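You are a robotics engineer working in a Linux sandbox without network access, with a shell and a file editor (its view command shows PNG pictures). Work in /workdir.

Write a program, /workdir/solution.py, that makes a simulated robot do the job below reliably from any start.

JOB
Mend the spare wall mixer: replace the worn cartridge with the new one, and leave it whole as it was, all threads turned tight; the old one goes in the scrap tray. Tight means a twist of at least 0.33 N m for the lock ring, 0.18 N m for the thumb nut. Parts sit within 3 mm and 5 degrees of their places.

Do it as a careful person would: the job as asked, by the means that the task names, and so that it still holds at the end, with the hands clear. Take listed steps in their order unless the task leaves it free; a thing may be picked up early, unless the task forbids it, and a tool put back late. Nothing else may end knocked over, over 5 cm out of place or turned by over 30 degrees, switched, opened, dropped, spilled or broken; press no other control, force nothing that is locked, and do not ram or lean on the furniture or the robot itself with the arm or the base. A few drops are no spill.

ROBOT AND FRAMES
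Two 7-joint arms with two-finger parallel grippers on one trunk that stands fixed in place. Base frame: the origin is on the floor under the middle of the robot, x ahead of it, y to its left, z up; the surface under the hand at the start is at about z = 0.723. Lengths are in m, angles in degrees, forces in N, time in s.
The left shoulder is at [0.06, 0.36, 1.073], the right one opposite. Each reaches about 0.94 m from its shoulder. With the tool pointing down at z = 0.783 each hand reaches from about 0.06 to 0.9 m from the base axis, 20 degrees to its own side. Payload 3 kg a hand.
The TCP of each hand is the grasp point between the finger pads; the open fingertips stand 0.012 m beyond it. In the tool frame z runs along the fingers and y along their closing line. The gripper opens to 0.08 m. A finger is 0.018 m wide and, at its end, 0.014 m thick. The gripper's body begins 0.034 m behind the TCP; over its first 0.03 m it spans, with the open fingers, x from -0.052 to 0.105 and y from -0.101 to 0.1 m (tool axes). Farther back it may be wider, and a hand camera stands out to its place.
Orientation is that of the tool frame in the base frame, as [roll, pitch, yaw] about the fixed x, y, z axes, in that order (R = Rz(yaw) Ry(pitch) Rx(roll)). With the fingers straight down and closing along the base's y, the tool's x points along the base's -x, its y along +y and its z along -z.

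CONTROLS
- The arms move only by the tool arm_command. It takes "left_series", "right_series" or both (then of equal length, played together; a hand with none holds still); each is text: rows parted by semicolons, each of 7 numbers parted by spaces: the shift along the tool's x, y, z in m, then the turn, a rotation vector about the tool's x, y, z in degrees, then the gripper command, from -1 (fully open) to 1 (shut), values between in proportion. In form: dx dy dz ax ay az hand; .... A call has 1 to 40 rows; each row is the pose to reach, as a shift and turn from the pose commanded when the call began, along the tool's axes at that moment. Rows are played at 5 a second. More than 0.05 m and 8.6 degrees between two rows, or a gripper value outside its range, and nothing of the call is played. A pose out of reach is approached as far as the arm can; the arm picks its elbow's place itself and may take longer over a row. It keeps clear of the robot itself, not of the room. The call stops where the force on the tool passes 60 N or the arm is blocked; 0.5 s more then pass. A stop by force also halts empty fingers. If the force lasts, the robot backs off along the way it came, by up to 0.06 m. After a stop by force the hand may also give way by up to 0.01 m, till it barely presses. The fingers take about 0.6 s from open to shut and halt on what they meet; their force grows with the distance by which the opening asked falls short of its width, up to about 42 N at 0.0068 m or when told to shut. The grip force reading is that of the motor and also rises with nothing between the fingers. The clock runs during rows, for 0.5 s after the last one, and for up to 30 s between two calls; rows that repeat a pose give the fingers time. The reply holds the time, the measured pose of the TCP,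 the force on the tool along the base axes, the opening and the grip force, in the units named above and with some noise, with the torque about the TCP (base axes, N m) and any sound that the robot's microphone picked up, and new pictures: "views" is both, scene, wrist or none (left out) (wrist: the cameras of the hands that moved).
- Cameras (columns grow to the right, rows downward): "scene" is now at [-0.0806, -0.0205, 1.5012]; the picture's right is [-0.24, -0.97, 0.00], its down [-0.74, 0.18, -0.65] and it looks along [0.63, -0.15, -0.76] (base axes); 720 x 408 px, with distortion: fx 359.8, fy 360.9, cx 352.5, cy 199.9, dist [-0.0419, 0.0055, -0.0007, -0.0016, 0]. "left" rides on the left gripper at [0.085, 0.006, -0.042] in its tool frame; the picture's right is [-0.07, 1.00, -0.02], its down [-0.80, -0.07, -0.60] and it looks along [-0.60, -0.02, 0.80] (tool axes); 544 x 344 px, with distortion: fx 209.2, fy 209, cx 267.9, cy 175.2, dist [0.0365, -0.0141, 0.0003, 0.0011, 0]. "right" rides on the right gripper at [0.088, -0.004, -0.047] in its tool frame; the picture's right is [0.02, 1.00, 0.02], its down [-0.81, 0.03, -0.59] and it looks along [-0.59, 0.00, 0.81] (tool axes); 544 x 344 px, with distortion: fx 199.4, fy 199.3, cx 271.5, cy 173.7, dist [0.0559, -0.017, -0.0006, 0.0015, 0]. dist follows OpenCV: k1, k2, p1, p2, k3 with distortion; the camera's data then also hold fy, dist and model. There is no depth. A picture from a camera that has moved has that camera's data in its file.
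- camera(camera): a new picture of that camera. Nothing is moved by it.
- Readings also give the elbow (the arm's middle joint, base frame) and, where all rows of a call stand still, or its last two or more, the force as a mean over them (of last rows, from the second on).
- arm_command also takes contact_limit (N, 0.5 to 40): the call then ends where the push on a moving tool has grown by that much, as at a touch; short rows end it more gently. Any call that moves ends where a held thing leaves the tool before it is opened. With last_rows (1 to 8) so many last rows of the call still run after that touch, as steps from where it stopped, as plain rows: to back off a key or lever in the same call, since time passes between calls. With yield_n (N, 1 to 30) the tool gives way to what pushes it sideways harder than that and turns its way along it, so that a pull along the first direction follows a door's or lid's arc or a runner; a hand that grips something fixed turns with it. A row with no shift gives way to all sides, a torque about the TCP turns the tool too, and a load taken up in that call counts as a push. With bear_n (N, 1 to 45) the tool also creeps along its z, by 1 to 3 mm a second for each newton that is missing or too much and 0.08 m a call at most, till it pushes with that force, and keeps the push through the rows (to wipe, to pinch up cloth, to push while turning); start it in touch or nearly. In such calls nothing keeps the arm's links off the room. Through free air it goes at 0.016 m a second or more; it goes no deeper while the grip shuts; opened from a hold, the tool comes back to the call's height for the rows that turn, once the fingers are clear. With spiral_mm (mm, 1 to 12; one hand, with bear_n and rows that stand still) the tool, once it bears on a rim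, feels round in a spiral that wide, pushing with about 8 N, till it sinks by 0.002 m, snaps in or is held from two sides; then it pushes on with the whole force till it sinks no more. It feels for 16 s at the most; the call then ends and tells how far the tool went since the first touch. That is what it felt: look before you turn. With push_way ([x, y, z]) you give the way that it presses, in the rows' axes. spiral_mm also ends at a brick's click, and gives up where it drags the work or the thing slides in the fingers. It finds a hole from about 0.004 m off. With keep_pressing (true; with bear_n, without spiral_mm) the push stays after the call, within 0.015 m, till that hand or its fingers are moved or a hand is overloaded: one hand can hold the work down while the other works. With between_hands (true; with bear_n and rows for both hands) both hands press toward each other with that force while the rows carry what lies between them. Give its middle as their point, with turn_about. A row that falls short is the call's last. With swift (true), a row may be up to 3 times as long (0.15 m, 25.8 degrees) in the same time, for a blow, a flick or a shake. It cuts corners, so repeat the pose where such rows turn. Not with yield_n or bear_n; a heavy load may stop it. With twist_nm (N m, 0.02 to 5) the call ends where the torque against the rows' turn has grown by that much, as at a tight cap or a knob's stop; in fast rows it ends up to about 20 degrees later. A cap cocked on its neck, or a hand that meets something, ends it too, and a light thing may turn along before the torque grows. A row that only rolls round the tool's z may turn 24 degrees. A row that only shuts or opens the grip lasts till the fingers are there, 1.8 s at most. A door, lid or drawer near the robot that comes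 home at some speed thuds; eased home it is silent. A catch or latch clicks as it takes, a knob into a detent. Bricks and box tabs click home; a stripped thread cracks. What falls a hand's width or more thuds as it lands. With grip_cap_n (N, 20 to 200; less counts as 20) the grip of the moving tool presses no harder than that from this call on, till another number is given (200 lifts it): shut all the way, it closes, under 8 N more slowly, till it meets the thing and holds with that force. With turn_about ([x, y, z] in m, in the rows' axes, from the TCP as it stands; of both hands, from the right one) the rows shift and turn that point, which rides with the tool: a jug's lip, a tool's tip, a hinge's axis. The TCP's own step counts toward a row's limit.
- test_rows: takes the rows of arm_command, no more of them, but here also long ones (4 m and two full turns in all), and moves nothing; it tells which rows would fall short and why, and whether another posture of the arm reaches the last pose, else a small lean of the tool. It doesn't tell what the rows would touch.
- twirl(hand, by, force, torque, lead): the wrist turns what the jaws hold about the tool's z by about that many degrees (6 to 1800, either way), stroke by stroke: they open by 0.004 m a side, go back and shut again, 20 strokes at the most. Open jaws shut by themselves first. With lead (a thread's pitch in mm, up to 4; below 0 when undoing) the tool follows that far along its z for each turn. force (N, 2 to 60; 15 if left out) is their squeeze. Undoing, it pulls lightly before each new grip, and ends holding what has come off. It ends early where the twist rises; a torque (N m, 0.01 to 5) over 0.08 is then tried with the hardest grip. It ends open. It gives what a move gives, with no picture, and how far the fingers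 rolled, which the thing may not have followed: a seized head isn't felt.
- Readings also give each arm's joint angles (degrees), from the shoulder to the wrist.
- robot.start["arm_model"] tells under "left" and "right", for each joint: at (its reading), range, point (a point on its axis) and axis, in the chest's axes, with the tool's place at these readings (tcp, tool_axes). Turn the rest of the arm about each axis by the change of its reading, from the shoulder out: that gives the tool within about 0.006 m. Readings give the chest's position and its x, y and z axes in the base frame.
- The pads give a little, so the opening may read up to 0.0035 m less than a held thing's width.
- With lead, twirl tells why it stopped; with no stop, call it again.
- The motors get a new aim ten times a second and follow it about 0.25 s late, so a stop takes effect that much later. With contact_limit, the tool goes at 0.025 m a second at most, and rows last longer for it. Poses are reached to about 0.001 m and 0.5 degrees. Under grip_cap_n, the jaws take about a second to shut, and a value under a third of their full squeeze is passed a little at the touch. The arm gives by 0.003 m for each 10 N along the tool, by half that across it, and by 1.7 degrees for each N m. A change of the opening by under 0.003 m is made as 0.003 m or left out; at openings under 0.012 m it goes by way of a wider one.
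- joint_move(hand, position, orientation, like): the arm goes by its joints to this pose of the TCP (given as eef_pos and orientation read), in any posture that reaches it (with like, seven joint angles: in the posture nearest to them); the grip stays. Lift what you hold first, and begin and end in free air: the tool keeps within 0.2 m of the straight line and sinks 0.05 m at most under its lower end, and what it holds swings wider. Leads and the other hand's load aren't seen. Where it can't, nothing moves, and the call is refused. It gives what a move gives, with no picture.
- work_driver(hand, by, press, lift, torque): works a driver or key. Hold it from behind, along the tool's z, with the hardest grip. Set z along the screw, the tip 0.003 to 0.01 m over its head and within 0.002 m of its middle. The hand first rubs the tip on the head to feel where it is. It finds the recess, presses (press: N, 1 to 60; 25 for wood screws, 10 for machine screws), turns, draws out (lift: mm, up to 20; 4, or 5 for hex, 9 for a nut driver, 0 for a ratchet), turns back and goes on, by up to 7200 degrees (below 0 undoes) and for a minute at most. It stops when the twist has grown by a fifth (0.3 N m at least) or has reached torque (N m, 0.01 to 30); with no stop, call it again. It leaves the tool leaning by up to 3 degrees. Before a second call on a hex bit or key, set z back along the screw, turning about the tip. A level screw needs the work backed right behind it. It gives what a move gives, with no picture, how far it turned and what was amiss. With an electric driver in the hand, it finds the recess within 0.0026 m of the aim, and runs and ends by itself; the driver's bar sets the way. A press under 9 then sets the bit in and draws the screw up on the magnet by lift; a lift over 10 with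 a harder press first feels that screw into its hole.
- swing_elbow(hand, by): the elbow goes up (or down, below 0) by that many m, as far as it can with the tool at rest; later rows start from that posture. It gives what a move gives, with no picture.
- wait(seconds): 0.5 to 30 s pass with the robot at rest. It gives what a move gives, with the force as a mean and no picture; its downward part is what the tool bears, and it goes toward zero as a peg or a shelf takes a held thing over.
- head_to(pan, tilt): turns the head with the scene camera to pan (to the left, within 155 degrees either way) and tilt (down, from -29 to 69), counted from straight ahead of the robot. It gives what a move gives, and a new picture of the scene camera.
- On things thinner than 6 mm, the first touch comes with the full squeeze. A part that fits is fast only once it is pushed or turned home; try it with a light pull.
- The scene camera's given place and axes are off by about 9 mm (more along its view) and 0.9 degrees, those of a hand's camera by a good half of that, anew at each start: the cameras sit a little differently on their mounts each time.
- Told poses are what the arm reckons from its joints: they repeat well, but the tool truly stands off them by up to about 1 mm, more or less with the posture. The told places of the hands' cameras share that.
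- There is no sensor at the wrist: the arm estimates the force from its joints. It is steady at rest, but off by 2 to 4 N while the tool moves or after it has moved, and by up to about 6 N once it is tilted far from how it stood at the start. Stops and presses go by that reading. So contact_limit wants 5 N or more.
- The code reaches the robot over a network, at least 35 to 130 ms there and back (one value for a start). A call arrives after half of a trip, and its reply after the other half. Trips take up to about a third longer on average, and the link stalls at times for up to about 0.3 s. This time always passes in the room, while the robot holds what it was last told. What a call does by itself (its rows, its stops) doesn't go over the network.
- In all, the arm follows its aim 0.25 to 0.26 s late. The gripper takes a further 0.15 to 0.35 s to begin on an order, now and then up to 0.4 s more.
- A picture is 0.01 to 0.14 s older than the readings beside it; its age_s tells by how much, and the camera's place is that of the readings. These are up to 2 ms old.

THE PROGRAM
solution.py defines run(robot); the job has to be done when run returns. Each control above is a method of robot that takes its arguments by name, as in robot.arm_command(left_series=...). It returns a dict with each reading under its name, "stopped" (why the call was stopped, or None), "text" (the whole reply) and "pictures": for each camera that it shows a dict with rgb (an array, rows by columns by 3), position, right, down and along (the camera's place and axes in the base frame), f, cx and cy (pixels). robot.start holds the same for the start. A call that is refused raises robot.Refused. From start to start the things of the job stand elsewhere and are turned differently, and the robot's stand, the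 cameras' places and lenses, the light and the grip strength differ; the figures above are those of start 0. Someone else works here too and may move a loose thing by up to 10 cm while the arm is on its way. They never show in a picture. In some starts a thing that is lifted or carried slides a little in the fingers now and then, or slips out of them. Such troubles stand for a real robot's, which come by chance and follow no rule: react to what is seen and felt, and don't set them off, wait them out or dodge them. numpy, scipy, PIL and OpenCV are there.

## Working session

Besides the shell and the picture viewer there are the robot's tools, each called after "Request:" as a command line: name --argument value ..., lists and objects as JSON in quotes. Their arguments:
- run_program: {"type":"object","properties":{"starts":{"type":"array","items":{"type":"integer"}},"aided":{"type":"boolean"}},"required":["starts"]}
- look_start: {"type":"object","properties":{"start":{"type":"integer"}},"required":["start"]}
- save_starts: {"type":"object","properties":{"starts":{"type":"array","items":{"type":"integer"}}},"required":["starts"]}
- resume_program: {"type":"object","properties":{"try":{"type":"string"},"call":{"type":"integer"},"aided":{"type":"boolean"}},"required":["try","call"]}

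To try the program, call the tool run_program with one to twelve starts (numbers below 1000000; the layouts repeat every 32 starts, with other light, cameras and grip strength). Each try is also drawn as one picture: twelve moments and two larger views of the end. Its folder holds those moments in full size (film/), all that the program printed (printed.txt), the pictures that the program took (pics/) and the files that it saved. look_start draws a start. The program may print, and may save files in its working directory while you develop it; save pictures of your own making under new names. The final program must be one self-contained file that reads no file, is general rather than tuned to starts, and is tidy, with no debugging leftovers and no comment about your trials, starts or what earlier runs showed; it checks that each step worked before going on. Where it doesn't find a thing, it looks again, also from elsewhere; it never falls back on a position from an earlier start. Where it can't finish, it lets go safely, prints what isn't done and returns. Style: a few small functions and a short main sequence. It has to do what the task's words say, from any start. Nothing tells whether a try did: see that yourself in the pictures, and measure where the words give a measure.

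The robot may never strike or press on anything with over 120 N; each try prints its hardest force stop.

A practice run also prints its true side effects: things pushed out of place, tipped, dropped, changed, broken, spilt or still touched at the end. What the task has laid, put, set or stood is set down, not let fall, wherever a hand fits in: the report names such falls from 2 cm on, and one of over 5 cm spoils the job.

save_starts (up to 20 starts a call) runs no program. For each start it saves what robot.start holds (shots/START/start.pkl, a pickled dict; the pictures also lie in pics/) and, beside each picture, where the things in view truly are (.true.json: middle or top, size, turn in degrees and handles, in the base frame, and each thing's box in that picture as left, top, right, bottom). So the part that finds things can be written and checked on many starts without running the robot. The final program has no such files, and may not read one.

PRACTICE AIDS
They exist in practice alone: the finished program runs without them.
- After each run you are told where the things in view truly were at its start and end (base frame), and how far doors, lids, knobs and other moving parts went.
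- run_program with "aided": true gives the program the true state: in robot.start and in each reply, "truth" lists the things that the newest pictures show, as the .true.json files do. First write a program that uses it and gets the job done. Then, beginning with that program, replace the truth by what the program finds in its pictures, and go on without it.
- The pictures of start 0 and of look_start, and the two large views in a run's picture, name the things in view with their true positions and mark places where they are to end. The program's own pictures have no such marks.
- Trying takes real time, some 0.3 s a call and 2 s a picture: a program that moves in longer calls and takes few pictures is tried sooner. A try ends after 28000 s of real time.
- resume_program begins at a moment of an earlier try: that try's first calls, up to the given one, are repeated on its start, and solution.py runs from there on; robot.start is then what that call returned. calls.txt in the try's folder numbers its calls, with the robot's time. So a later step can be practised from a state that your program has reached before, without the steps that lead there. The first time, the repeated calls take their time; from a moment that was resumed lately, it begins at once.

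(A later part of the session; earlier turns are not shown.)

Request:
run_program --starts '[333,213,328,329,305,155,226,227,228,229,230,231]' --aided true

```text
start 333: the program ran to its end; ended at 1489 s after 619 calls; force stops 0; side effects: none; picture: runs/065_start333/film.png
truly, at the start (base frame, m): new cartridge middle [0.614, 0.33, 0.755], turned 130.0 degrees; cover sleeve middle [0.735, 0.24, 0.811], turned -89.0 degrees; mixer lever middle [0.696, 0.239, 0.841], turned -88.0 degrees; thumb nut middle [0.735, 0.24, 0.863], turned 177.0 degrees; scrap top [0.745, -0.067, 0.718], turned -102.0 degrees
truly, at the end (base frame, m): cover sleeve middle [0.734, 0.24, 0.811], turned -103.0 degrees; mixer lever middle [0.697, 0.24, 0.842], turned -89.0 degrees; thumb nut middle [0.735, 0.24, 0.863], turned 21.0 degrees; worn cartridge middle [0.74, -0.067, 0.759], turned -86.0 degrees; scrap top [0.746, -0.068, 0.718], turned -102.0 degrees
The mixer is mended, and the worn cartridge is in the scrap tray.
calls 619 time 1488.9 cpu 58

start 213: the program ran to its end; ended at 1502 s after 645 calls; force stops 0; side effects: none; picture: runs/065_start213/film.png
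truly, at the start (base frame, m): new cartridge middle [0.709, -0.032, 0.755], turned 44.0 degrees; cover sleeve middle [0.708, 0.144, 0.812], turned -83.0 degrees; mixer lever middle [0.67, 0.14, 0.842], turned -83.0 degrees; thumb nut middle [0.708, 0.144, 0.863], turned -83.0 degrees; scrap top [0.739, -0.19, 0.718], turned -102.0 degrees; scrap tray middle [0.739, -0.19, 0.728], turned -102.0 degrees; leaflet middle [0.968, 0.237, 0.849], turned -78.0 degrees
truly, at the end (base frame, m): cover sleeve middle [0.708, 0.144, 0.811], turned -83.0 degrees; mixer lever middle [0.671, 0.139, 0.842], turned -83.0 degrees; thumb nut middle [0.708, 0.144, 0.863], turned 84.0 degrees; worn cartridge middle [0.732, -0.189, 0.759], turned -102.0 degrees; scrap top [0.739, -0.19, 0.718], turned -102.0 degrees
The mixer is mended, and the worn cartridge is in the scrap tray.
calls 645 time 1502.2 cpu 61

start 328: the program ran to its end; ended at 3943 s after 1502 calls; force stops 0; side effects: the hand isn't clear of mx nut; picture: runs/065_start328/film.png
truly, at the start (base frame, m): new cartridge middle [0.696, -0.317, 0.77], turned -172.0 degrees; cover sleeve middle [0.73, -0.136, 0.826], turned -105.0 degrees; mixer lever middle [0.693, -0.127, 0.857], turned -105.0 degrees; thumb nut middle [0.73, -0.136, 0.878], turned -105.0 degrees; scrap top [0.724, -0.425, 0.733], turned -100.0 degrees; scrap tray middle [0.724, -0.425, 0.742], turned -100.0 degrees
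truly, at the end (base frame, m): new cartridge middle [0.728, -0.136, 0.839], turned -111.0 degrees; cover sleeve middle [0.73, -0.136, 0.826], turned -104.0 degrees; mixer lever middle [0.695, -0.123, 0.857], turned -112.0 degrees; thumb nut middle [0.73, -0.136, 0.878], turned 40.0 degrees; worn cartridge middle [0.72, -0.423, 0.774], turned -101.0 degrees; scrap top [0.724, -0.425, 0.733], turned -100.0 degrees; leaflet middle [1.041, -0.097, 0.856], turned -107.0 degrees; scrap tray middle [0.724, -0.425, 0.742], turned -100.0 degrees
Setback: the part slipped out of the fingers.
Setback: the right arm falls short.
Setback: the lever does not go down.
Setback: the lever does not go down.
Setback: the lever does not go down.
Setback: the lever stands askew.
Setback: the right arm falls short.
Setback: the lever does not go down.
Setback: the lever does not go down.
Setback: the lever does not go down.
                                  ^^^^^^^^^^^^^^^^^^^^^^^^^^^^^^^^^^^^
RuntimeError: too many calls

calls 1502 time 3942.7 cpu 102

start 329: the program ran to its end; ended at 1401 s after 622 calls; force stops 0; side effects: none; picture: runs/065_start329/film.png
truly, at the start (base frame, m): new cartridge middle [0.554, 0.141, 0.757], turned 0.0 degrees; cover sleeve middle [0.725, 0.175, 0.807], turned -92.0 degrees; mixer lever middle [0.691, 0.176, 0.834], turned -92.0 degrees; thumb nut middle [0.725, 0.175, 0.854], turned -160.0 degrees; scrap top [0.708, -0.158, 0.724], turned -88.0 degrees; scrap tray middle [0.708, -0.158, 0.734], turned -88.0 degrees
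truly, at the end (base frame, m): cover sleeve middle [0.726, 0.175, 0.807], turned -92.0 degrees; mixer lever middle [0.691, 0.176, 0.835], turned -92.0 degrees; thumb nut middle [0.725, 0.175, 0.853], turned -5.0 degrees; worn cartridge middle [0.702, -0.158, 0.761], turned -102.0 degrees; scrap top [0.708, -0.158, 0.724], turned -88.0 degrees
The mixer is mended, and the worn cartridge is in the scrap tray.
calls 622 time 1401.0 cpu 55

start 305: the program ran to its end; ended at 1422 s after 599 calls; force stops 0; side effects: none; picture: runs/065_start305/film.png
truly, at the start (base frame, m): new cartridge middle [0.534, -0.05, 0.769], turned -109.0 degrees; cover sleeve middle [0.694, 0.078, 0.821], turned -100.0 degrees; mixer lever middle [0.658, 0.084, 0.85], turned -100.0 degrees; thumb nut middle [0.694, 0.078, 0.87], turned -12.0 degrees; scrap top [0.676, -0.234, 0.734], turned 124.0 degrees; scrap tray middle [0.676, -0.234, 0.744], turned 124.0 degrees
truly, at the end (base frame, m): cover sleeve middle [0.695, 0.078, 0.821], turned -100.0 degrees; mixer lever middle [0.659, 0.084, 0.85], turned -101.0 degrees; thumb nut middle [0.694, 0.078, 0.87], turned -55.0 degrees; worn cartridge middle [0.67, -0.23, 0.773], turned -115.0 degrees; scrap top [0.677, -0.234, 0.734], turned 124.0 degrees
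The mixer is mended, and the worn cartridge is in the scrap tray.
calls 599 time 1421.5 cpu 54

start 155: the program ran to its end; ended at 1570 s after 623 calls; force stops 0; side effects: none; picture: runs/065_start155/film.png
truly, at the start (base frame, m): new cartridge middle [0.588, 0.01, 0.757], turned -158.0 degrees; cover sleeve middle [0.71, 0.145, 0.813], turned -96.0 degrees; mixer lever middle [0.672, 0.149, 0.843], turned -96.0 degrees; thumb nut middle [0.71, 0.145, 0.866], turned 107.0 degrees; scrap top [0.743, -0.103, 0.72], turned 169.0 degrees; scrap tray middle [0.743, -0.103, 0.729], turned 169.0 degrees
truly, at the end (base frame, m): cover sleeve middle [0.71, 0.145, 0.813], turned -96.0 degrees; mixer lever middle [0.672, 0.15, 0.844], turned -98.0 degrees; thumb nut middle [0.71, 0.145, 0.865], turned 79.0 degrees; worn cartridge middle [0.738, -0.103, 0.761], turned -102.0 degrees; scrap top [0.743, -0.103, 0.72], turned 169.0 degrees
The mixer is mended, and the worn cartridge is in the scrap tray.
calls 623 time 1570.2 cpu 56

start 226: the program ran to its end; ended at 1532 s after 656 calls; force stops 0; side effects: none; picture: runs/065_start226/film.png
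truly, at the start (base frame, m): new cartridge middle [0.681, -0.104, 0.763], turned -5.0 degrees; cover sleeve middle [0.674, 0.071, 0.813], turned -95.0 degrees; mixer lever middle [0.64, 0.074, 0.84], turned -95.0 degrees; thumb nut middle [0.674, 0.071, 0.859], turned -95.0 degrees; scrap top [0.649, -0.27, 0.73], turned -97.0 degrees; scrap tray middle [0.649, -0.27, 0.739], turned -97.0 degrees
truly, at the end (base frame, m): cover sleeve middle [0.674, 0.071, 0.813], turned -95.0 degrees; mixer lever middle [0.641, 0.074, 0.84], turned -96.0 degrees; thumb nut middle [0.674, 0.071, 0.859], turned 160.0 degrees; worn cartridge middle [0.643, -0.271, 0.767], turned -127.0 degrees; scrap top [0.649, -0.271, 0.73], turned -97.0 degrees
The mixer is mended, and the worn cartridge is in the scrap tray.
calls 656 time 1532.3 cpu 57

start 227: the program ran to its end; ended at 1387 s after 599 calls; force stops 0; side effects: none; picture: runs/065_start227/film.png
truly, at the start (base frame, m): new cartridge middle [0.632, -0.001, 0.764], turned 5.0 degrees; cover sleeve middle [0.619, 0.199, 0.813], turned -81.0 degrees; mixer lever middle [0.585, 0.193, 0.839], turned -81.0 degrees; thumb nut middle [0.619, 0.199, 0.859], turned 157.0 degrees; scrap top [0.685, -0.131, 0.731], turned -77.0 degrees; scrap tray middle [0.685, -0.131, 0.74], turned -77.0 degrees; leaflet middle [0.871, 0.305, 0.855], turned -87.0 degrees
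truly, at the end (base frame, m): cover sleeve middle [0.619, 0.199, 0.813], turned -81.0 degrees; mixer lever middle [0.586, 0.194, 0.84], turned -83.0 degrees; thumb nut middle [0.619, 0.199, 0.858], turned -9.0 degrees; worn cartridge middle [0.68, -0.132, 0.767], turned -92.0 degrees; scrap top [0.685, -0.132, 0.731], turned -77.0 degrees
The mixer is mended, and the worn cartridge is in the scrap tray.
calls 599 time 1386.5 cpu 58

start 228: the program ran to its end; ended at 1419 s after 621 calls; force stops 0; side effects: none; picture: runs/065_start228/film.png
truly, at the start (base frame, m): new cartridge middle [0.544, -0.114, 0.764], turned -6.0 degrees; cover sleeve middle [0.66, 0.028, 0.818], turned -101.0 degrees; mixer lever middle [0.624, 0.036, 0.848], turned -101.0 degrees; thumb nut middle [0.66, 0.028, 0.868], turned -101.0 degrees; scrap top [0.678, -0.175, 0.728], turned 2.0 degrees; scrap tray middle [0.678, -0.175, 0.738], turned 2.0 degrees
truly, at the end (base frame, m): cover sleeve middle [0.66, 0.028, 0.818], turned -101.0 degrees; mixer lever middle [0.624, 0.036, 0.848], turned -102.0 degrees; thumb nut middle [0.66, 0.028, 0.868], turned 72.0 degrees; worn cartridge middle [0.674, -0.174, 0.768], turned -105.0 degrees; scrap top [0.678, -0.176, 0.728], turned 2.0 degrees
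The mixer is mended, and the worn cartridge is in the scrap tray.
calls 621 time 1419.0 cpu 60

start 229: the program ran to its end; ended at 1447 s after 615 calls; force stops 0; side effects: none; picture: runs/065_start229/film.png
truly, at the start (base frame, m): new cartridge middle [0.611, 0.115, 0.756], turned -5.0 degrees; cover sleeve middle [0.656, 0.275, 0.811], turned -86.0 degrees; mixer lever middle [0.619, 0.272, 0.841], turned -86.0 degrees; thumb nut middle [0.656, 0.275, 0.861], turned -86.0 degrees; scrap top [0.663, -0.051, 0.72], turned -68.0 degrees; scrap tray middle [0.663, -0.051, 0.729], turned -68.0 degrees
truly, at the end (base frame, m): cover sleeve middle [0.656, 0.274, 0.811], turned -86.0 degrees; mixer lever middle [0.62, 0.272, 0.841], turned -86.0 degrees; thumb nut middle [0.656, 0.275, 0.861], turned -178.0 degrees; worn cartridge middle [0.66, -0.053, 0.76], turned -82.0 degrees; scrap top [0.663, -0.051, 0.72], turned -68.0 degrees
The mixer is mended, and the worn cartridge is in the scrap tray.
calls 615 time 1447.2 cpu 98

start 230: the program ran to its end; ended at 1518 s after 660 calls; force stops 0; side effects: none; picture: runs/065_start230/film.png
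truly, at the start (base frame, m): new cartridge middle [0.531, -0.08, 0.764], turned -36.0 degrees; cover sleeve middle [0.651, 0.119, 0.819], turned -85.0 degrees; mixer lever middle [0.614, 0.116, 0.849], turned -85.0 degrees; thumb nut middle [0.651, 0.119, 0.87], turned 78.0 degrees; scrap top [0.728, -0.156, 0.728], turned 176.0 degrees; scrap tray middle [0.728, -0.156, 0.737], turned 176.0 degrees
truly, at the end (base frame, m): cover sleeve middle [0.652, 0.119, 0.819], turned -85.0 degrees; mixer lever middle [0.615, 0.115, 0.849], turned -84.0 degrees; thumb nut middle [0.651, 0.119, 0.869], turned 44.0 degrees; worn cartridge middle [0.721, -0.156, 0.768], turned -94.0 degrees; scrap top [0.728, -0.156, 0.728], turned 176.0 degrees
Setback: the part slipped out of the fingers.
The mixer is mended, and the worn cartridge is in the scrap tray.
calls 660 time 1517.9 cpu 82

start 231: the program ran to its end; ended at 1388 s after 613 calls; force stops 0; side effects: none; picture: runs/065_start231/film.png
truly, at the start (base frame, m): new cartridge middle [0.648, -0.092, 0.761], turned -176.0 degrees; cover sleeve middle [0.692, 0.054, 0.813], turned -95.0 degrees; mixer lever middle [0.657, 0.057, 0.839], turned -95.0 degrees; thumb nut middle [0.692, 0.054, 0.861], turned 13.0 degrees; scrap top [0.674, -0.254, 0.728], turned -76.0 degrees; scrap tray middle [0.674, -0.254, 0.738], turned -76.0 degrees
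truly, at the end (base frame, m): cover sleeve middle [0.692, 0.054, 0.812], turned -95.0 degrees; mixer lever middle [0.657, 0.057, 0.84], turned -96.0 degrees; thumb nut middle [0.692, 0.054, 0.859], turned -8.0 degrees; worn cartridge middle [0.667, -0.253, 0.765], turned -122.0 degrees; scrap top [0.674, -0.254, 0.728], turned -76.0 degrees
The mixer is mended, and the worn cartridge is in the scrap tray.
calls 613 time 1388.2 cpu 51
```

```bash
cd /workdir; grep -n "fit new\|fit lock\|fit cover\|fit lever\|fit thumb\|take_off\|!!" runs/065_start328/log.txt | sed 's/  */ /g' | head -60
```

```text
15: 40 54.0 take_off thumb nut
37: 85 237.7 !! set_down the part slipped out of the fingers
38: 85 237.7 !! park the part slipped out of the fingers
39: 85 237.7 !! take_off the part slipped out of the fingers
41: 91 244.9 take_off thumb nut
63: 122 288.0 take_off lever
78: 155 353.1 take_off cover sleeve
94: 191 421.2 take_off lock ring
157: 335 755.3 fit new cartridge
181: 393 840.6 fit lock ring
203: 448 1050.6 !! fit the right arm falls short
205: 454 1058.9 fit lock ring
239: 547 1417.4 fit cover sleeve
256: 584 1484.9 fit lever
280: 614 1575.1 !! insert the lever does not go down
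281: 614 1575.1 !! fit the lever does not go down
283: 620 1582.8 fit lever
302: 649 1648.5 !! insert the lever does not go down
303: 649 1648.5 !! fit the lever does not go down
305: 655 1656.0 fit lever
325: 683 1719.2 !! insert the lever does not go down
326: 683 1719.2 !! fit the lever does not go down
328: 689 1727.1 fit lever
346: 727 1792.7 fit thumb nut
384: 821 2103.8 take_off thumb nut
411: 891 2319.3 take_off lever
426: 924 2379.9 take_off cover sleeve
443: 960 2447.2 take_off lock ring
474:1029 2651.3 fit new cartridge
499:1093 2748.3 fit lock ring
521:1148 2954.8 !! fit the right arm falls short
523:1154 2962.8 fit lock ring
559:1255 3331.3 fit cover sleeve
576:1294 3400.8 fit lever
596:1325 3482.3 !! insert the lever does not go down
597:1325 3482.3 !! fit the lever does not go down
599:1331 3490.4 fit lever
619:1361 3554.2 !! insert the lever does not go down
620:1361 3554.2 !! fit the lever does not go down
622:1367 3562.1 fit lever
641:1396 3626.8 !! insert the lever does not go down
642:1396 3626.8 !! fit the lever does not go down
644:1402 3634.5 fit lever
666:1444 3712.6 fit thumb nut
```

```bash
cd /workdir; W=290 dev/lg 065_start328 335 615 | grep -v "^ *File\|^ *[a-z~^]"
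```

```text
 335 755.3 FIT thumb nut x3 0.71 at [-179.7 -179.6 -0.8 14.7 0. 0. ] tilt 0 TRUE@335 [-179.1 -180. 0.2] yaw -50 tilt 0 
 335 755.3 measure -> MEASURED thumb nut [-179.7 -179.6 -0.8 14.7 0. 0. ] tilt 0 TRUE@335 [-179.1 -180. 0.2] yaw -50 tilt 0 
 335 755.3 fit new cartridge
 343 770.4 FIT new cartridge x3 0.47 at [13.8 -184.2 1. 21.3 0. 0. ] tilt 0 TRUE@343 [13. -183.4 0.2] yaw -67 tilt 0 
 343 770.4 FIT new cartridge x3 0.51 at [13.7 -184.3 1.1 -67.6 0. 0. ] tilt 0 TRUE@343 [13. -183.4 0.2] yaw -67 tilt 0 
 343 770.4 FIT new cartridge x3 0.47 at [13.8 -184.2 0.9 110.9 0. 0. ] tilt 0 TRUE@343 [13. -183.4 0.2] yaw -67 tilt 0 
 343 770.4 FIT new cartridge x3 0.48 at [13.8 -184.2 0.9 -159.1 0. 0. ] tilt 0 TRUE@343 [13. -183.4 0.2] yaw -67 tilt 0 
 343 770.4 FIT new cartridge x3 0.51 at [13.7 -184.3 1.1 -67.6 0. 0. ] tilt 0 TRUE@343 [13. -183.4 0.2] yaw -67 tilt 0 
 343 770.4 measure -> MEASURED new cartridge [13.7 -184.3 1.1 -67.6 0. 0. ] tilt 0 TRUE@343 [13. -183.4 0.2] yaw -67 tilt 0 (3s)
 343 770.4 choose_grip -> right [13.7 -184.3 62.7 -67.6 0. 0. ] w 9.0 
 346 777.9 FIT new cartridge x1 0.54 at [13.9 -184.8 1.1 -67.6 0. 0. ] tilt 0 TRUE@346 [13. -183.4 0.2] yaw -67 tilt 0 
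 348 783.1 . {10} z 62.2 open 28.9 F [-1.4, 0.2, -0.4] 
 352 786.6 grasp -> opening 8.8 
 352 786.6 insert new cartridge
 356 797.5 fit_mixer -> True [729.83, -136.41, 728.4, -14.66] s 1.130 mount [5.5 0.4 -0.6 5.4 -2.5 5. ] 
 356 797.5 FIT new cartridge x1 0.48 at [2.3 0.1 107.1 0.8 -0.1 0.1] tilt 0 TRUE@356 [-0.7 -0.8 106.6] yaw 2 tilt 0 
 360 802.7 . {7} z 147.4 open 8.8 F [-1.7, 1.1, -1.1] 
 361 805.1 . {7} z 143.4 open 8.8 F [-0.8, 1.0, -1.0] TOUCH
 380 820.8 push 143.4 -3,0,3 | 143.2 -3,0,6 | 140.6 -2,-0,7 | 139.0 -1,0,7 | 137.8 -2,-0,9 | 135.8 -3,-0,10 | 133.4 -2,1,10 | 130.9 -2,1,10 | 130.9 -4,-0,16 | 130.9 -5,-0,19 | 130.9 -4,-1,22 | 130.8 -4,-0,26 | 130.8 -6,-1,30 | 130.8 -6,-2,34 | 130.7 -6,-1,37 | 130.7 -4,-1,42 | 130.6 -6,-1,
 382 823.0 . {6} z 129.8 open 19.0 F [-1.0, 0.6, 1.5] 
 393 840.6 FIT new cartridge x3 0.44 at [0.2 0.2 70.3 2.2 0.6 0. ] tilt 1 TRUE@393 [-0.9 0.2 69.6] yaw 2 tilt 1 
 393 840.6 FIT new cartridge x3 0.42 at [0. 0.1 70.2 -84.6 -0.1 -0.7] tilt 1 TRUE@393 [-0.9 0.2 69.6] yaw 2 tilt 1 
 393 840.6 FIT new cartridge x3 0.41 at [0.3 -0.8 70.2 94.6 1. 0.5] tilt 1 TRUE@393 [-0.9 0.2 69.6] yaw 2 tilt 1 
 393 840.6 FIT new cartridge x3 0.42 at [0.4 0. 70.4 -173.1 -0.4 0.2] tilt 0 TRUE@393 [-0.9 0.2 69.6] yaw 2 tilt 1 
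 393 840.6 measure -> MEASURED new cartridge [0.2 0.2 70.3 2.2 0.6 0. ] tilt 1 TRUE@393 [-0.9 0.2 69.6] yaw 2 tilt 1 
 393 840.6 fit lock ring
 395 851.1 . {12} z 67.4 open 79.8 F [-0.8, -0.2, 0.4] 
 402 861.6 FIT lock ring x3 0.75 at [-220.5 220.3 -0.7 14.7 0. 0. ] tilt 0 TRUE@402 [-220.6 219.7 0.6] yaw 121 tilt 0 
 402 861.6 measure -> MEASURED lock ring [-220.5 220.3 -0.7 14.7 0. 0. ] tilt 0 TRUE@402 [-220.6 219.7 0.6] yaw 121 tilt 0 
 402 861.6 choose_grip -> right [-220.5 220.3 30.8 0. 0. 0. ] w 46.7 
 405 865.4 FIT lock ring x1 0.80 at [-221.2 220.3 0. 0. 0. 0. ] tilt 0 TRUE@405 [-220.6 219.7 0.6] yaw 121 tilt 0 
 407 869.1 . {10} z 30.8 open 66.8 F [-2.0, -0.1, -0.4] 
 409 871.7 grasp -> opening 46.3 
 409 871.7 insert lock ring
 413 883.5 fit_mixer -> True [729.74, -136.06, 728.48, -14.66] s 1.130 mount [5.5 0.4 -0.6 5.4 -2.5 5. ] 
 413 883.5 FIT lock ring x1 0.62 at [-1.6 -0.6 166.6 -0. 0.7 -0. ] tilt 1 TRUE@413 [0.5 -0.8 167.5] yaw 121 tilt 0 
 417 894.0 . {7} z 121.8 open 46.3 F [-2.1, 0.7, -1.9] 
 418 895.4 . {7} z 120.0 open 46.3 F [-1.9, 0.2, -0.9] TOUCH
 420 898.6 . {6} z 117.7 open 56.4 F [-1.6, 0.6, -1.0] TOUCH
 422 900.5 push 117.7 -3,-0,5 | 117.7 -2,-0,-1
 426 922.6 . twirl {'force': 40, 'by': 240, 'lead': 1.5, 'torque': 0.41250000000000003} z 118.0 open 70.5 F [-1.8, -0.5, -0.8] 240.0 
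 430 946.7 . twirl {'force': 40, 'by': 240, 'lead': 1.5, 'torque': 0.41250000000000003} z 118.9 open 70.5 F [-0.8, 0.6, 0.0] 240.0 
 434 971.1 . twirl {'force': 40, 'by': 240, 'lead': 1.5, 'torque': 0.41250000000000003} z 118.7 open 70.2 F [-1.4, 0.0, -1.6] 240.0 
 438 996.1 . twirl {'force': 40, 'by': 240, 'lead': 1.5, 'torque': 0.41250000000000003} z 118.3 open 70.2 F [-0.8, -0.5, -0.3] 240.0 
 441 1019.6 . twirl {'force': 40, 'by': 240, 'lead': 1.5, 'torque': 0.41250000000000003} z 118.7 open 70.2 F [-1.3, -0.2, -0.6] 240.0 
 445 1046.4 . twirl {'force': 40, 'by': 240, 'lead': 1.5, 'torque': 0.41250000000000003} z 123.7 open 28.6 F [-0.5, -0.3, -1.2] 240.0 
 448 1050.6 !! fit the right arm falls short
 450 1053.2 . {6} z 123.7 open 38.5 F [-0.9, -0.4, -1.4] TOUCH
 454 1058.9 fit lock ring
 461 1070.9 FIT lock ring x3 0.49 at [-0.5 -0.1 81.3 -0. 0.9 -0.1] tilt 1 TRUE@461 [0.2 0.1 82.5] yaw 63 tilt 0 
 461 1070.9 measure -> MEASURED lock ring [-0.5 -0.1 81.3 -0. 0.9 -0.1] tilt 1 TRUE@461 [0.2 0.1 82.5] yaw 63 tilt 0 
 461 1070.9 choose_grip -> right [0. -0. 118.3 0. 0. 0. ] w 46.7 
 465 1077.1 . {10} z 118.3 open 66.8 F [-1.4, -0.7, -0.6] 
 468 1079.7 push 117.4 -2,-1,1 | 117.4 -4,-2,7 | 117.4 -2,-1,-1
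 472 1083.9 grasp -> opening 46.3 
 473 1085.4 . {10} z 117.6 open 46.3 F [-4.3, -1.8, -1.8] TOUCH
 475 1106.8 . twirl {'force': 40, 'by': -360, 'torque': 0.9} z 119.9 open 70.2 F [-1.0, -1.0, -0.7] -360.0 
 481 1117.9 . {10} z 117.8 open 46.3 F [-2.6, -0.3, -0.4] TOUCH
 483 1164.9 . twirl {'force': 40, 'by': -720, 'torque': 0.9} z 121.4 open 70.2 F [-2.1, -0.6, -0.9] -720.0 
 489 1175.9 . {10} z 117.7 open 46.3 F [-1.5, -0.5, -1.6] TOUCH
 491 1197.6 . twirl {'force': 40, 'by': -360, 'torque': 0.9} z 118.6 open 70.5 F [-0.9, 0.1, -0.9] -360.0 
 497 1209.0 . {10} z 129.9 open 46.3 F [-1.7, -0.8, -2.1] 
 498 1212.6 . {25} z 187.4 open 46.3 F [-1.8, -1.0, -1.8] 
 498 1212.6 insert lock ring
 500 1213.5 fit_mixer -> True [729.75, -136.27, 728.47, -14.66] s 1.130 mount [5.5 0.4 -0.6 5.4 -2.5 5. ] 
 500 1213.5 FIT lock ring x1 0.64 at [-1.4 -0.3 168.5 0.1 1.1 -0.2] tilt 1 TRUE@500 [0.4 -0.6 168.5] yaw 61 tilt 0 
 504 1224.1 . {7} z 120.2 open 46.3 F [-0.6, -0.4, -2.1] 
 505 1226.0 . {7} z 117.9 open 46.3 F [-0.8, -0.5, -1.8] TOUCH
 507 1229.0 . {6} z 117.8 open 56.4 F [-1.4, 0.0, -1.2] TOUCH
 509 1230.8 push 117.8 -3,-1,5 | 117.6 -2,-0,-1
 512 1252.5 . twirl {'force': 40, 'by': 240, 'lead': 1.5, 'torque': 0.41250000000000003} z 118.0 open 70.5 F [-2.3, -1.1, -1.4] 240.0 
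 514 1275.2 . twirl {'force': 40, 'by': 240, 'lead': 1.5, 'torque': 0.41250000000000003} z 118.4 open 70.5 F [-2.4, -0.6, -2.3] 240.0 
 516 1297.7 . twirl {'force': 40, 'by': 240, 'lead': 1.5, 'torque': 0.41250000000000003} z 118.4 open 70.2 F [-2.6, -0.1, -1.2] 240.0 
 520 1322.1 . twirl {'force': 40, 'by': 240, 'lead': 1.5, 'torque': 0.41250000000000003} z 118.5 open 70.2 F [-1.7, 0.8, -2.2] 240.0 
 524 1346.2 . twirl {'force': 40, 'by': 240, 'lead': 1.5, 'torque': 0.41250000000000003} z 118.1 open 70.2 F [-1.8, 0.1, -0.9] 240.0 
 526 1364.0 . twirl {'force': 40, 'by': 240, 'lead': 1.5, 'torque': 0.41250000000000003} z 119.4 open 70.2 F [-1.9, -0.2, -1.7] 31.0 the twist at the wrist rose to the torque asked for
 530 1381.2 . twirl {'force': 40, 'by': 30, 'lead': 1.5, 'torque': 0.528} z 118.9 open 71.2 F [-1.4, 0.2, -1.5] 2.0 the twist at the wrist rose to the torque asked for
 534 1398.0 . twirl {'force': 40, 'by': 30, 'lead': 1.5, 'torque': 0.528} z 118.8 open 71.2 F [-2.1, -0.1, -1.0] 2.0 the twist at the wrist rose to the torque asked for
 536 1400.1 . {6} z 117.5 open 80.1 F [-2.2, -0.1, 0.6] 
 547 1417.4 FIT lock ring x3 0.49 at [-0.6 0.1 80.7 0. 1.1 0.3] tilt 1 TRUE@547 [0.2 0.3 82.5] yaw -96 tilt 0 
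 547 1417.4 measure -> MEASURED lock ring [-0.6 0.1 80.7 0. 1.1 0.3] tilt 1 TRUE@547 [0.2 0.3 82.5] yaw -96 tilt 0 
 547 1417.4 fit cover sleeve
 549 1424.1 . {12} z 75.0 open 80.1 F [-2.1, -0.3, -1.8] 
 556 1434.3 FIT cover sleeve x3 0.52 at [-199.5 -59.8 -0.4 14.7 0. 0. ] tilt 0 TRUE@556 [-199. -60.1 0.5] yaw -0 tilt 0 
 556 1434.3 measure -> MEASURED cover sleeve [-199.5 -59.8 -0.4 14.7 0. 0. ] tilt 0 TRUE@556 [-199. -60.1 0.5] yaw -0 tilt 0 
 556 1434.3 choose_grip -> right [-199.5 -59.8 36.6 0. 0. 0. ] w 55.9 
 559 1437.7 FIT cover sleeve x1 0.58 at [-199.8 -59.6 0. 0. 0. 0. ] tilt 0 TRUE@559 [-199. -60.1 0.5] yaw -0 tilt 0 
 561 1441.5 . {10} z 36.3 open 75.9 F [-2.8, 0.2, -1.8] 
 563 1444.0 grasp -> opening 55.6 
 563 1444.0 insert cover sleeve
 566 1451.9 fit_mixer -> True [729.75, -136.22, 728.65, -14.66] s 1.130 mount [5.5 0.4 -0.6 5.4 -2.5 5. ] 
 566 1451.9 FIT cover sleeve x1 0.62 at [-1.7 0.2 166.6 0.5 0.2 0. ] tilt 0 TRUE@566 [0.2 0.3 166.3] yaw 1 tilt 0 
 570 1463.1 . {7} z 117.8 open 55.6 F [-2.2, 0.2, -2.1] 
 571 1465.1 . {7} z 117.3 open 55.6 F [-2.2, 0.3, -1.6] TOUCH
 573 1467.3 . {6} z 117.3 open 65.5 F [-1.6, 1.8, 1.4] 
 584 1484.9 FIT cover sleeve x3 0.42 at [1.5 0.7 78.5 -0. -1.4 0.9] tilt 2 TRUE@584 [0.2 0.3 79.3] yaw 1 tilt 0 
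 584 1484.9 measure -> MEASURED cover sleeve [1.5 0.7 78.5 -0. -1.4 0.9] tilt 2 TRUE@584 [0.2 0.3 79.3] yaw 1 tilt 0 
 584 1484.9 fit lever
 586 1492.4 . {12} z 62.2 open 79.8 F [-3.2, 0.0, -1.3] 
 593 1502.8 FIT lever x3 0.43 at [-201. 99.9 0.1 -0. 0. 0. ] tilt 0 TRUE@593 [-239.8 99.8 0.3] yaw -0 tilt 0 
 593 1502.8 measure -> MEASURED lever [-201. 99.9 0.1 -0. 0. 0. ] tilt 0 TRUE@593 [-239.8 99.8 0.3] yaw -0 tilt 0 (4s)
 593 1502.8 choose_grip -> right [-201. 99.9 17. -0. 0. 0. ] w 29.4 
 596 1510.1 FIT lever x1 0.47 at [-201.1 99.6 0.1 -0. 0. 0. ] tilt 0 TRUE@596 [-239.8 99.8 0.3] yaw -0 tilt 0 
 598 1514.3 . {10} z 16.9 open 48.9 F [-1.6, -0.2, -1.9] 
 600 1516.8 grasp -> opening 29.1 
 600 1516.8 insert lever
 603 1525.3 fit_mixer -> True [729.86, -136.02, 728.37, -14.66] s 1.130 mount [5.5 0.4 -0.6 5.4 -2.5 5. ] 
 603 1525.3 FIT lever x1 0.39 at [-2.1 0.7 142.8 -4.3 1.3 0. ] tilt 1 TRUE@603 [-45.3 3.7 145.6] yaw -4 tilt 4 
 607 1531.2 . {7} z 184.1 open 28.1 F [-3.1, 0.1, -2.0] TOUCH
 608 1534.7 ** SLID mixer lever [8.2 -1.8 -13.4 3. 23. ] open 28.1
 608 1534.7 . {'bear_n': 8, 'spiral_mm': 3} z 171.5 open 28.1 F [-2.4, -0.4, -2.3] it sank and bears again, or is held from two sides; 
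 609 1536.1 . {7} z 171.5 open 28.1 F [-2.6, -0.2, -2.8] TOUCH
 610 1548.4 ** SLID mixer lever [-6.5 -0.8 10.6 0.2 -18. ] open 28.1
 610 1548.4 . {'bear_n': 8, 'spiral_mm': 3} z 167.5 open 28.1 F [-3.8, -1.4, -1.8] it sank and bears again, or is held from two sides; 
 611 1549.7 . {7} z 167.3 open 28.1 F [-3.2, -0.7, -2.7] TOUCH
 612 1563.0 ** SLID mixer lever [-2.1 -1. 6. 0.8 -8. ] open 28.1
 612 1563.0 . {'bear_n': 8, 'spiral_mm': 3} z 165.8 open 28.1 F [-2.1, 0.4, -0.2] it sank and bears again, or is held from two sides; 
 613 1564.5 . {7} z 165.8 open 28.1 F [-2.3, 0.4, -0.4] TOUCH
 614 1575.1 ** SLID mixer lever [1.1 0. -4.4 -0.4 6. ] open 28.1
 614 1575.1 . {'bear_n': 8, 'spiral_mm': 3} z 164.8 open 28.1 F [-2.9, 0.8, -0.1] it sank and bears again, or is held from two sides; 
 614 1575.1 !! insert the lever does not go down
 614 1575.1 !! fit the lever does not go down
```

```bash
cd /workdir; W=250 dev/lg 065_start328 615 730 | grep -v "^ *File\|^ *[a-z~^]"; cd dev; cat mp.py; python3 mp.py 1 3 065_start328:596:630
```

```text
 616 1577.1 . {6} z 162.1 open 38.2 F [-2.4, 0.5, -1.3] 
 620 1582.8 fit lever
 627 1594.5 FIT lever x3 0.39 at [0.1 -0.1 125.3 -7.4 -4.8 0.4] tilt 5 TRUE@627 [-38.2 4.5 116.6] yaw -8 tilt 7 
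 627 1594.5 measure -> MEASURED lever [0.1 -0.1 125.3 -7.4 -4.8 0.4] tilt 5 TRUE@627 [-38.2 4.5 116.6] yaw -8 tilt 7 
 627 1594.5 choose_grip -> right [0. 0. 142.2 -7.4 0. 0. ] w 29.4 
 631 1602.4 . {10} z 142.0 open 49.9 F [-2.8, 1.7, -0.4] 
 635 1606.5 grasp -> opening 29.1 
 636 1608.9 . {25} z 174.8 open 29.1 F [-2.6, 0.0, -2.4] 
 636 1608.9 insert lever
 638 1610.0 fit_mixer -> True [729.87, -136.08, 728.53, -14.66] s 1.130 mount [5.5 0.4 -0.6 5.4 -2.5 5. ] 
 638 1610.0 FIT lever x1 0.48 at [0.8 -0.1 168.9 0.1 -9.8 0.2] tilt 10 TRUE@638 [-38.9 -0.8 159.5] yaw -0 tilt 6 
 642 1616.5 . {7} z 149.7 open 29.1 F [-1.8, -0.4, -1.8] TOUCH
 643 1620.5 . {'bear_n': 8, 'spiral_mm': 3} z 149.2 open 29.1 F [-1.3, -0.5, -0.6] it sank and bears again, or is held from two sides; 
 644 1622.0 . {7} z 149.2 open 29.1 F [-1.1, 0.1, -1.1] TOUCH
 645 1629.5 . {'bear_n': 8, 'spiral_mm': 3} z 143.6 open 29.1 F [-1.5, 0.7, -2.4] it sank and bears again, or is held from two sides; 
 646 1630.9 . {7} z 143.6 open 29.1 F [-1.8, 0.9, -1.9] TOUCH
 647 1636.5 . {'bear_n': 8, 'spiral_mm': 3} z 142.5 open 29.1 F [-1.3, 1.0, -1.2] it sank and bears again, or is held from two sides; 
 648 1638.0 . {7} z 142.4 open 29.1 F [-1.0, 1.2, -1.9] TOUCH
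 649 1648.5 . {'bear_n': 8, 'spiral_mm': 3} z 139.0 open 29.1 F [-1.0, 1.0, -2.1] it sank and bears again, or is held from two sides; 
 649 1648.5 !! insert the lever does not go down
 649 1648.5 !! fit the lever does not go down
 651 1650.5 . {6} z 137.7 open 39.0 F [-2.4, 0.4, -1.6] 
 655 1656.0 fit lever
 662 1667.6 FIT lever x3 0.44 at [1. -0.9 121.8 -8.1 -4.4 0. ] tilt 4 TRUE@662 [-38. 3.6 116.5] yaw -7 tilt 5 
 662 1667.6 measure -> MEASURED lever [1. -0.9 121.8 -8.1 -4.4 0. ] tilt 4 TRUE@662 [-38. 3.6 116.5] yaw -7 tilt 5 
 662 1667.6 choose_grip -> right [0. -0. 138.7 -8.1 0. 0. ] w 29.4 
 666 1675.3 . {10} z 138.4 open 48.9 F [-2.3, 0.1, -0.8] 
 668 1677.9 grasp -> opening 29.1 
 669 1680.3 . {25} z 174.8 open 29.1 F [-2.4, -0.1, -2.3] 
 669 1680.3 insert lever
 671 1681.4 fit_mixer -> True [729.72, -136.31, 728.61, -14.66] s 1.130 mount [5.5 0.4 -0.6 5.4 -2.5 5. ] 
 671 1681.4 FIT lever x1 0.46 at [1.1 0.1 168.1 0.4 -7.4 0.1] tilt 7 TRUE@671 [-37.9 -0.3 161.4] yaw 1 tilt 4 
 675 1688.0 . {7} z 151.0 open 29.1 F [-3.7, 0.6, -1.6] TOUCH
 676 1692.6 . {'bear_n': 8, 'spiral_mm': 3} z 149.1 open 29.1 F [-2.6, -0.1, -0.7] it sank and bears again, or is held from two sides; 
 677 1694.0 . {7} z 148.9 open 29.1 F [-2.6, -0.4, -1.1] TOUCH
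 678 1701.2 . {'bear_n': 8, 'spiral_mm': 3} z 143.4 open 29.1 F [-3.1, 0.6, -0.9] it sank and bears again, or is held from two sides; 
 679 1702.5 . {7} z 143.2 open 29.1 F [-2.8, 0.7, -1.3] TOUCH
 680 1710.7 . {'bear_n': 8, 'spiral_mm': 3} z 138.7 open 29.1 F [-3.4, -0.2, -0.4] it sank and bears again, or is held from two sides; 
 681 1711.7 . {7} z 138.5 open 29.1 F [-4.9, -0.3, 3.7] 
 682 1713.7 . {7} z 137.6 open 29.1 F [-2.2, 0.5, -1.2] TOUCH
 683 1719.2 . {'bear_n': 8, 'spiral_mm': 3} z 133.7 open 29.1 F [-2.1, 0.6, -0.2] it sank and bears again, or is held from two sides; 
 683 1719.2 !! insert the lever does not go down
 683 1719.2 !! fit the lever does not go down
 685 1721.4 . {6} z 131.5 open 39.0 F [-2.3, 0.8, -1.2] 
 689 1727.1 fit lever
 696 1738.8 FIT lever x3 0.43 at [0.8 -1. 116.6 -7.2 -3.1 -1.4] tilt 3 TRUE@696 [-37.9 3.8 113.4] yaw -7 tilt 3 
 696 1738.8 measure -> MEASURED lever [0.8 -1. 116.6 -7.2 -3.1 -1.4] tilt 3 TRUE@696 [-37.9 3.8 113.4] yaw -7 tilt 3 
 696 1738.8 choose_grip -> right [0. -0. 133.5 -7.2 0. 0. ] w 29.4 
 700 1746.8 . {10} z 133.6 open 48.9 F [-3.2, 1.2, -1.8] 
 704 1750.7 grasp -> opening 29.1 
 705 1753.5 . {25} z 174.7 open 29.1 F [-2.3, 0.8, -2.9] 
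 705 1753.5 insert lever
 707 1754.6 fit_mixer -> True [729.9, -136.2, 728.4, -14.66] s 1.130 mount [5.5 0.4 -0.6 5.4 -2.5 5. ] 
 707 1754.6 FIT lever x1 0.45 at [1. 0. 168.2 0.6 -5.1 0.1] tilt 5 TRUE@707 [-38. -0.4 165.6] yaw 1 tilt 2 
 711 1761.2 . {7} z 150.4 open 29.1 F [-3.3, 0.9, -1.7] TOUCH
 712 1770.3 . {'bear_n': 8, 'spiral_mm': 3} z 133.8 open 29.1 F [-3.4, 0.3, -0.6] it sank and bears again, or is held from two sides; 
 713 1771.4 . {7} z 135.5 open 29.1 F [-2.9, 0.2, -3.0] 
 714 1773.5 . {7} z 133.7 open 29.1 F [-2.9, 0.0, -1.5] TOUCH
 716 1775.7 . {6} z 131.5 open 39.0 F [-2.2, 0.3, -1.4] 
 727 1792.7 FIT lever x3 0.43 at [0.6 -0.9 117.2 -7.2 -3.3 -1.7] tilt 4 TRUE@727 [-38.1 3.7 113.6] yaw -7 tilt 3 
 727 1792.7 measure -> MEASURED lever [0.6 -0.9 117.2 -7.2 -3.3 -1.7] tilt 4 TRUE@727 [-38.1 3.7 113.6] yaw -7 tilt 3 
 727 1792.7 fit thumb nut
 729 1801.8 . {12} z 60.1 open 80.1 F [-3.1, 0.9, -0.4] 
import sys
from tools import *
# mp.py scale cols run:a:b ...
ims=[]; sc=float(sys.argv[1])
for spec in sys.argv[3:]:
    r,a,b=spec.split(':'); fs=picmap(glob.glob(f'/workdir/runs/{r}')[0])
    for k in sorted(fs):
        if int(a)<=k<=int(b):
            im=cv2.imread(fs[k])[...,::-1]
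            if 'scene' not in fs[k]: im=im[::-1,::-1]
            else: im=cv2.resize(im,(544,344),interpolation=cv2.INTER_AREA)
            im=cv2.resize(im,None,fx=sc,fy=sc,interpolation=cv2.INTER_CUBIC if sc>=1 else cv2.INTER_AREA)
            im=(255*(im/255.)**0.75).astype(np.uint8); cv2.putText(im,'%s %d'%(r,k),(3,14),0,0.5,(255,255,0),1); ims.append(im)
montage(ims,int(sys.argv[2]),'/workdir/dev/m1.png')
```

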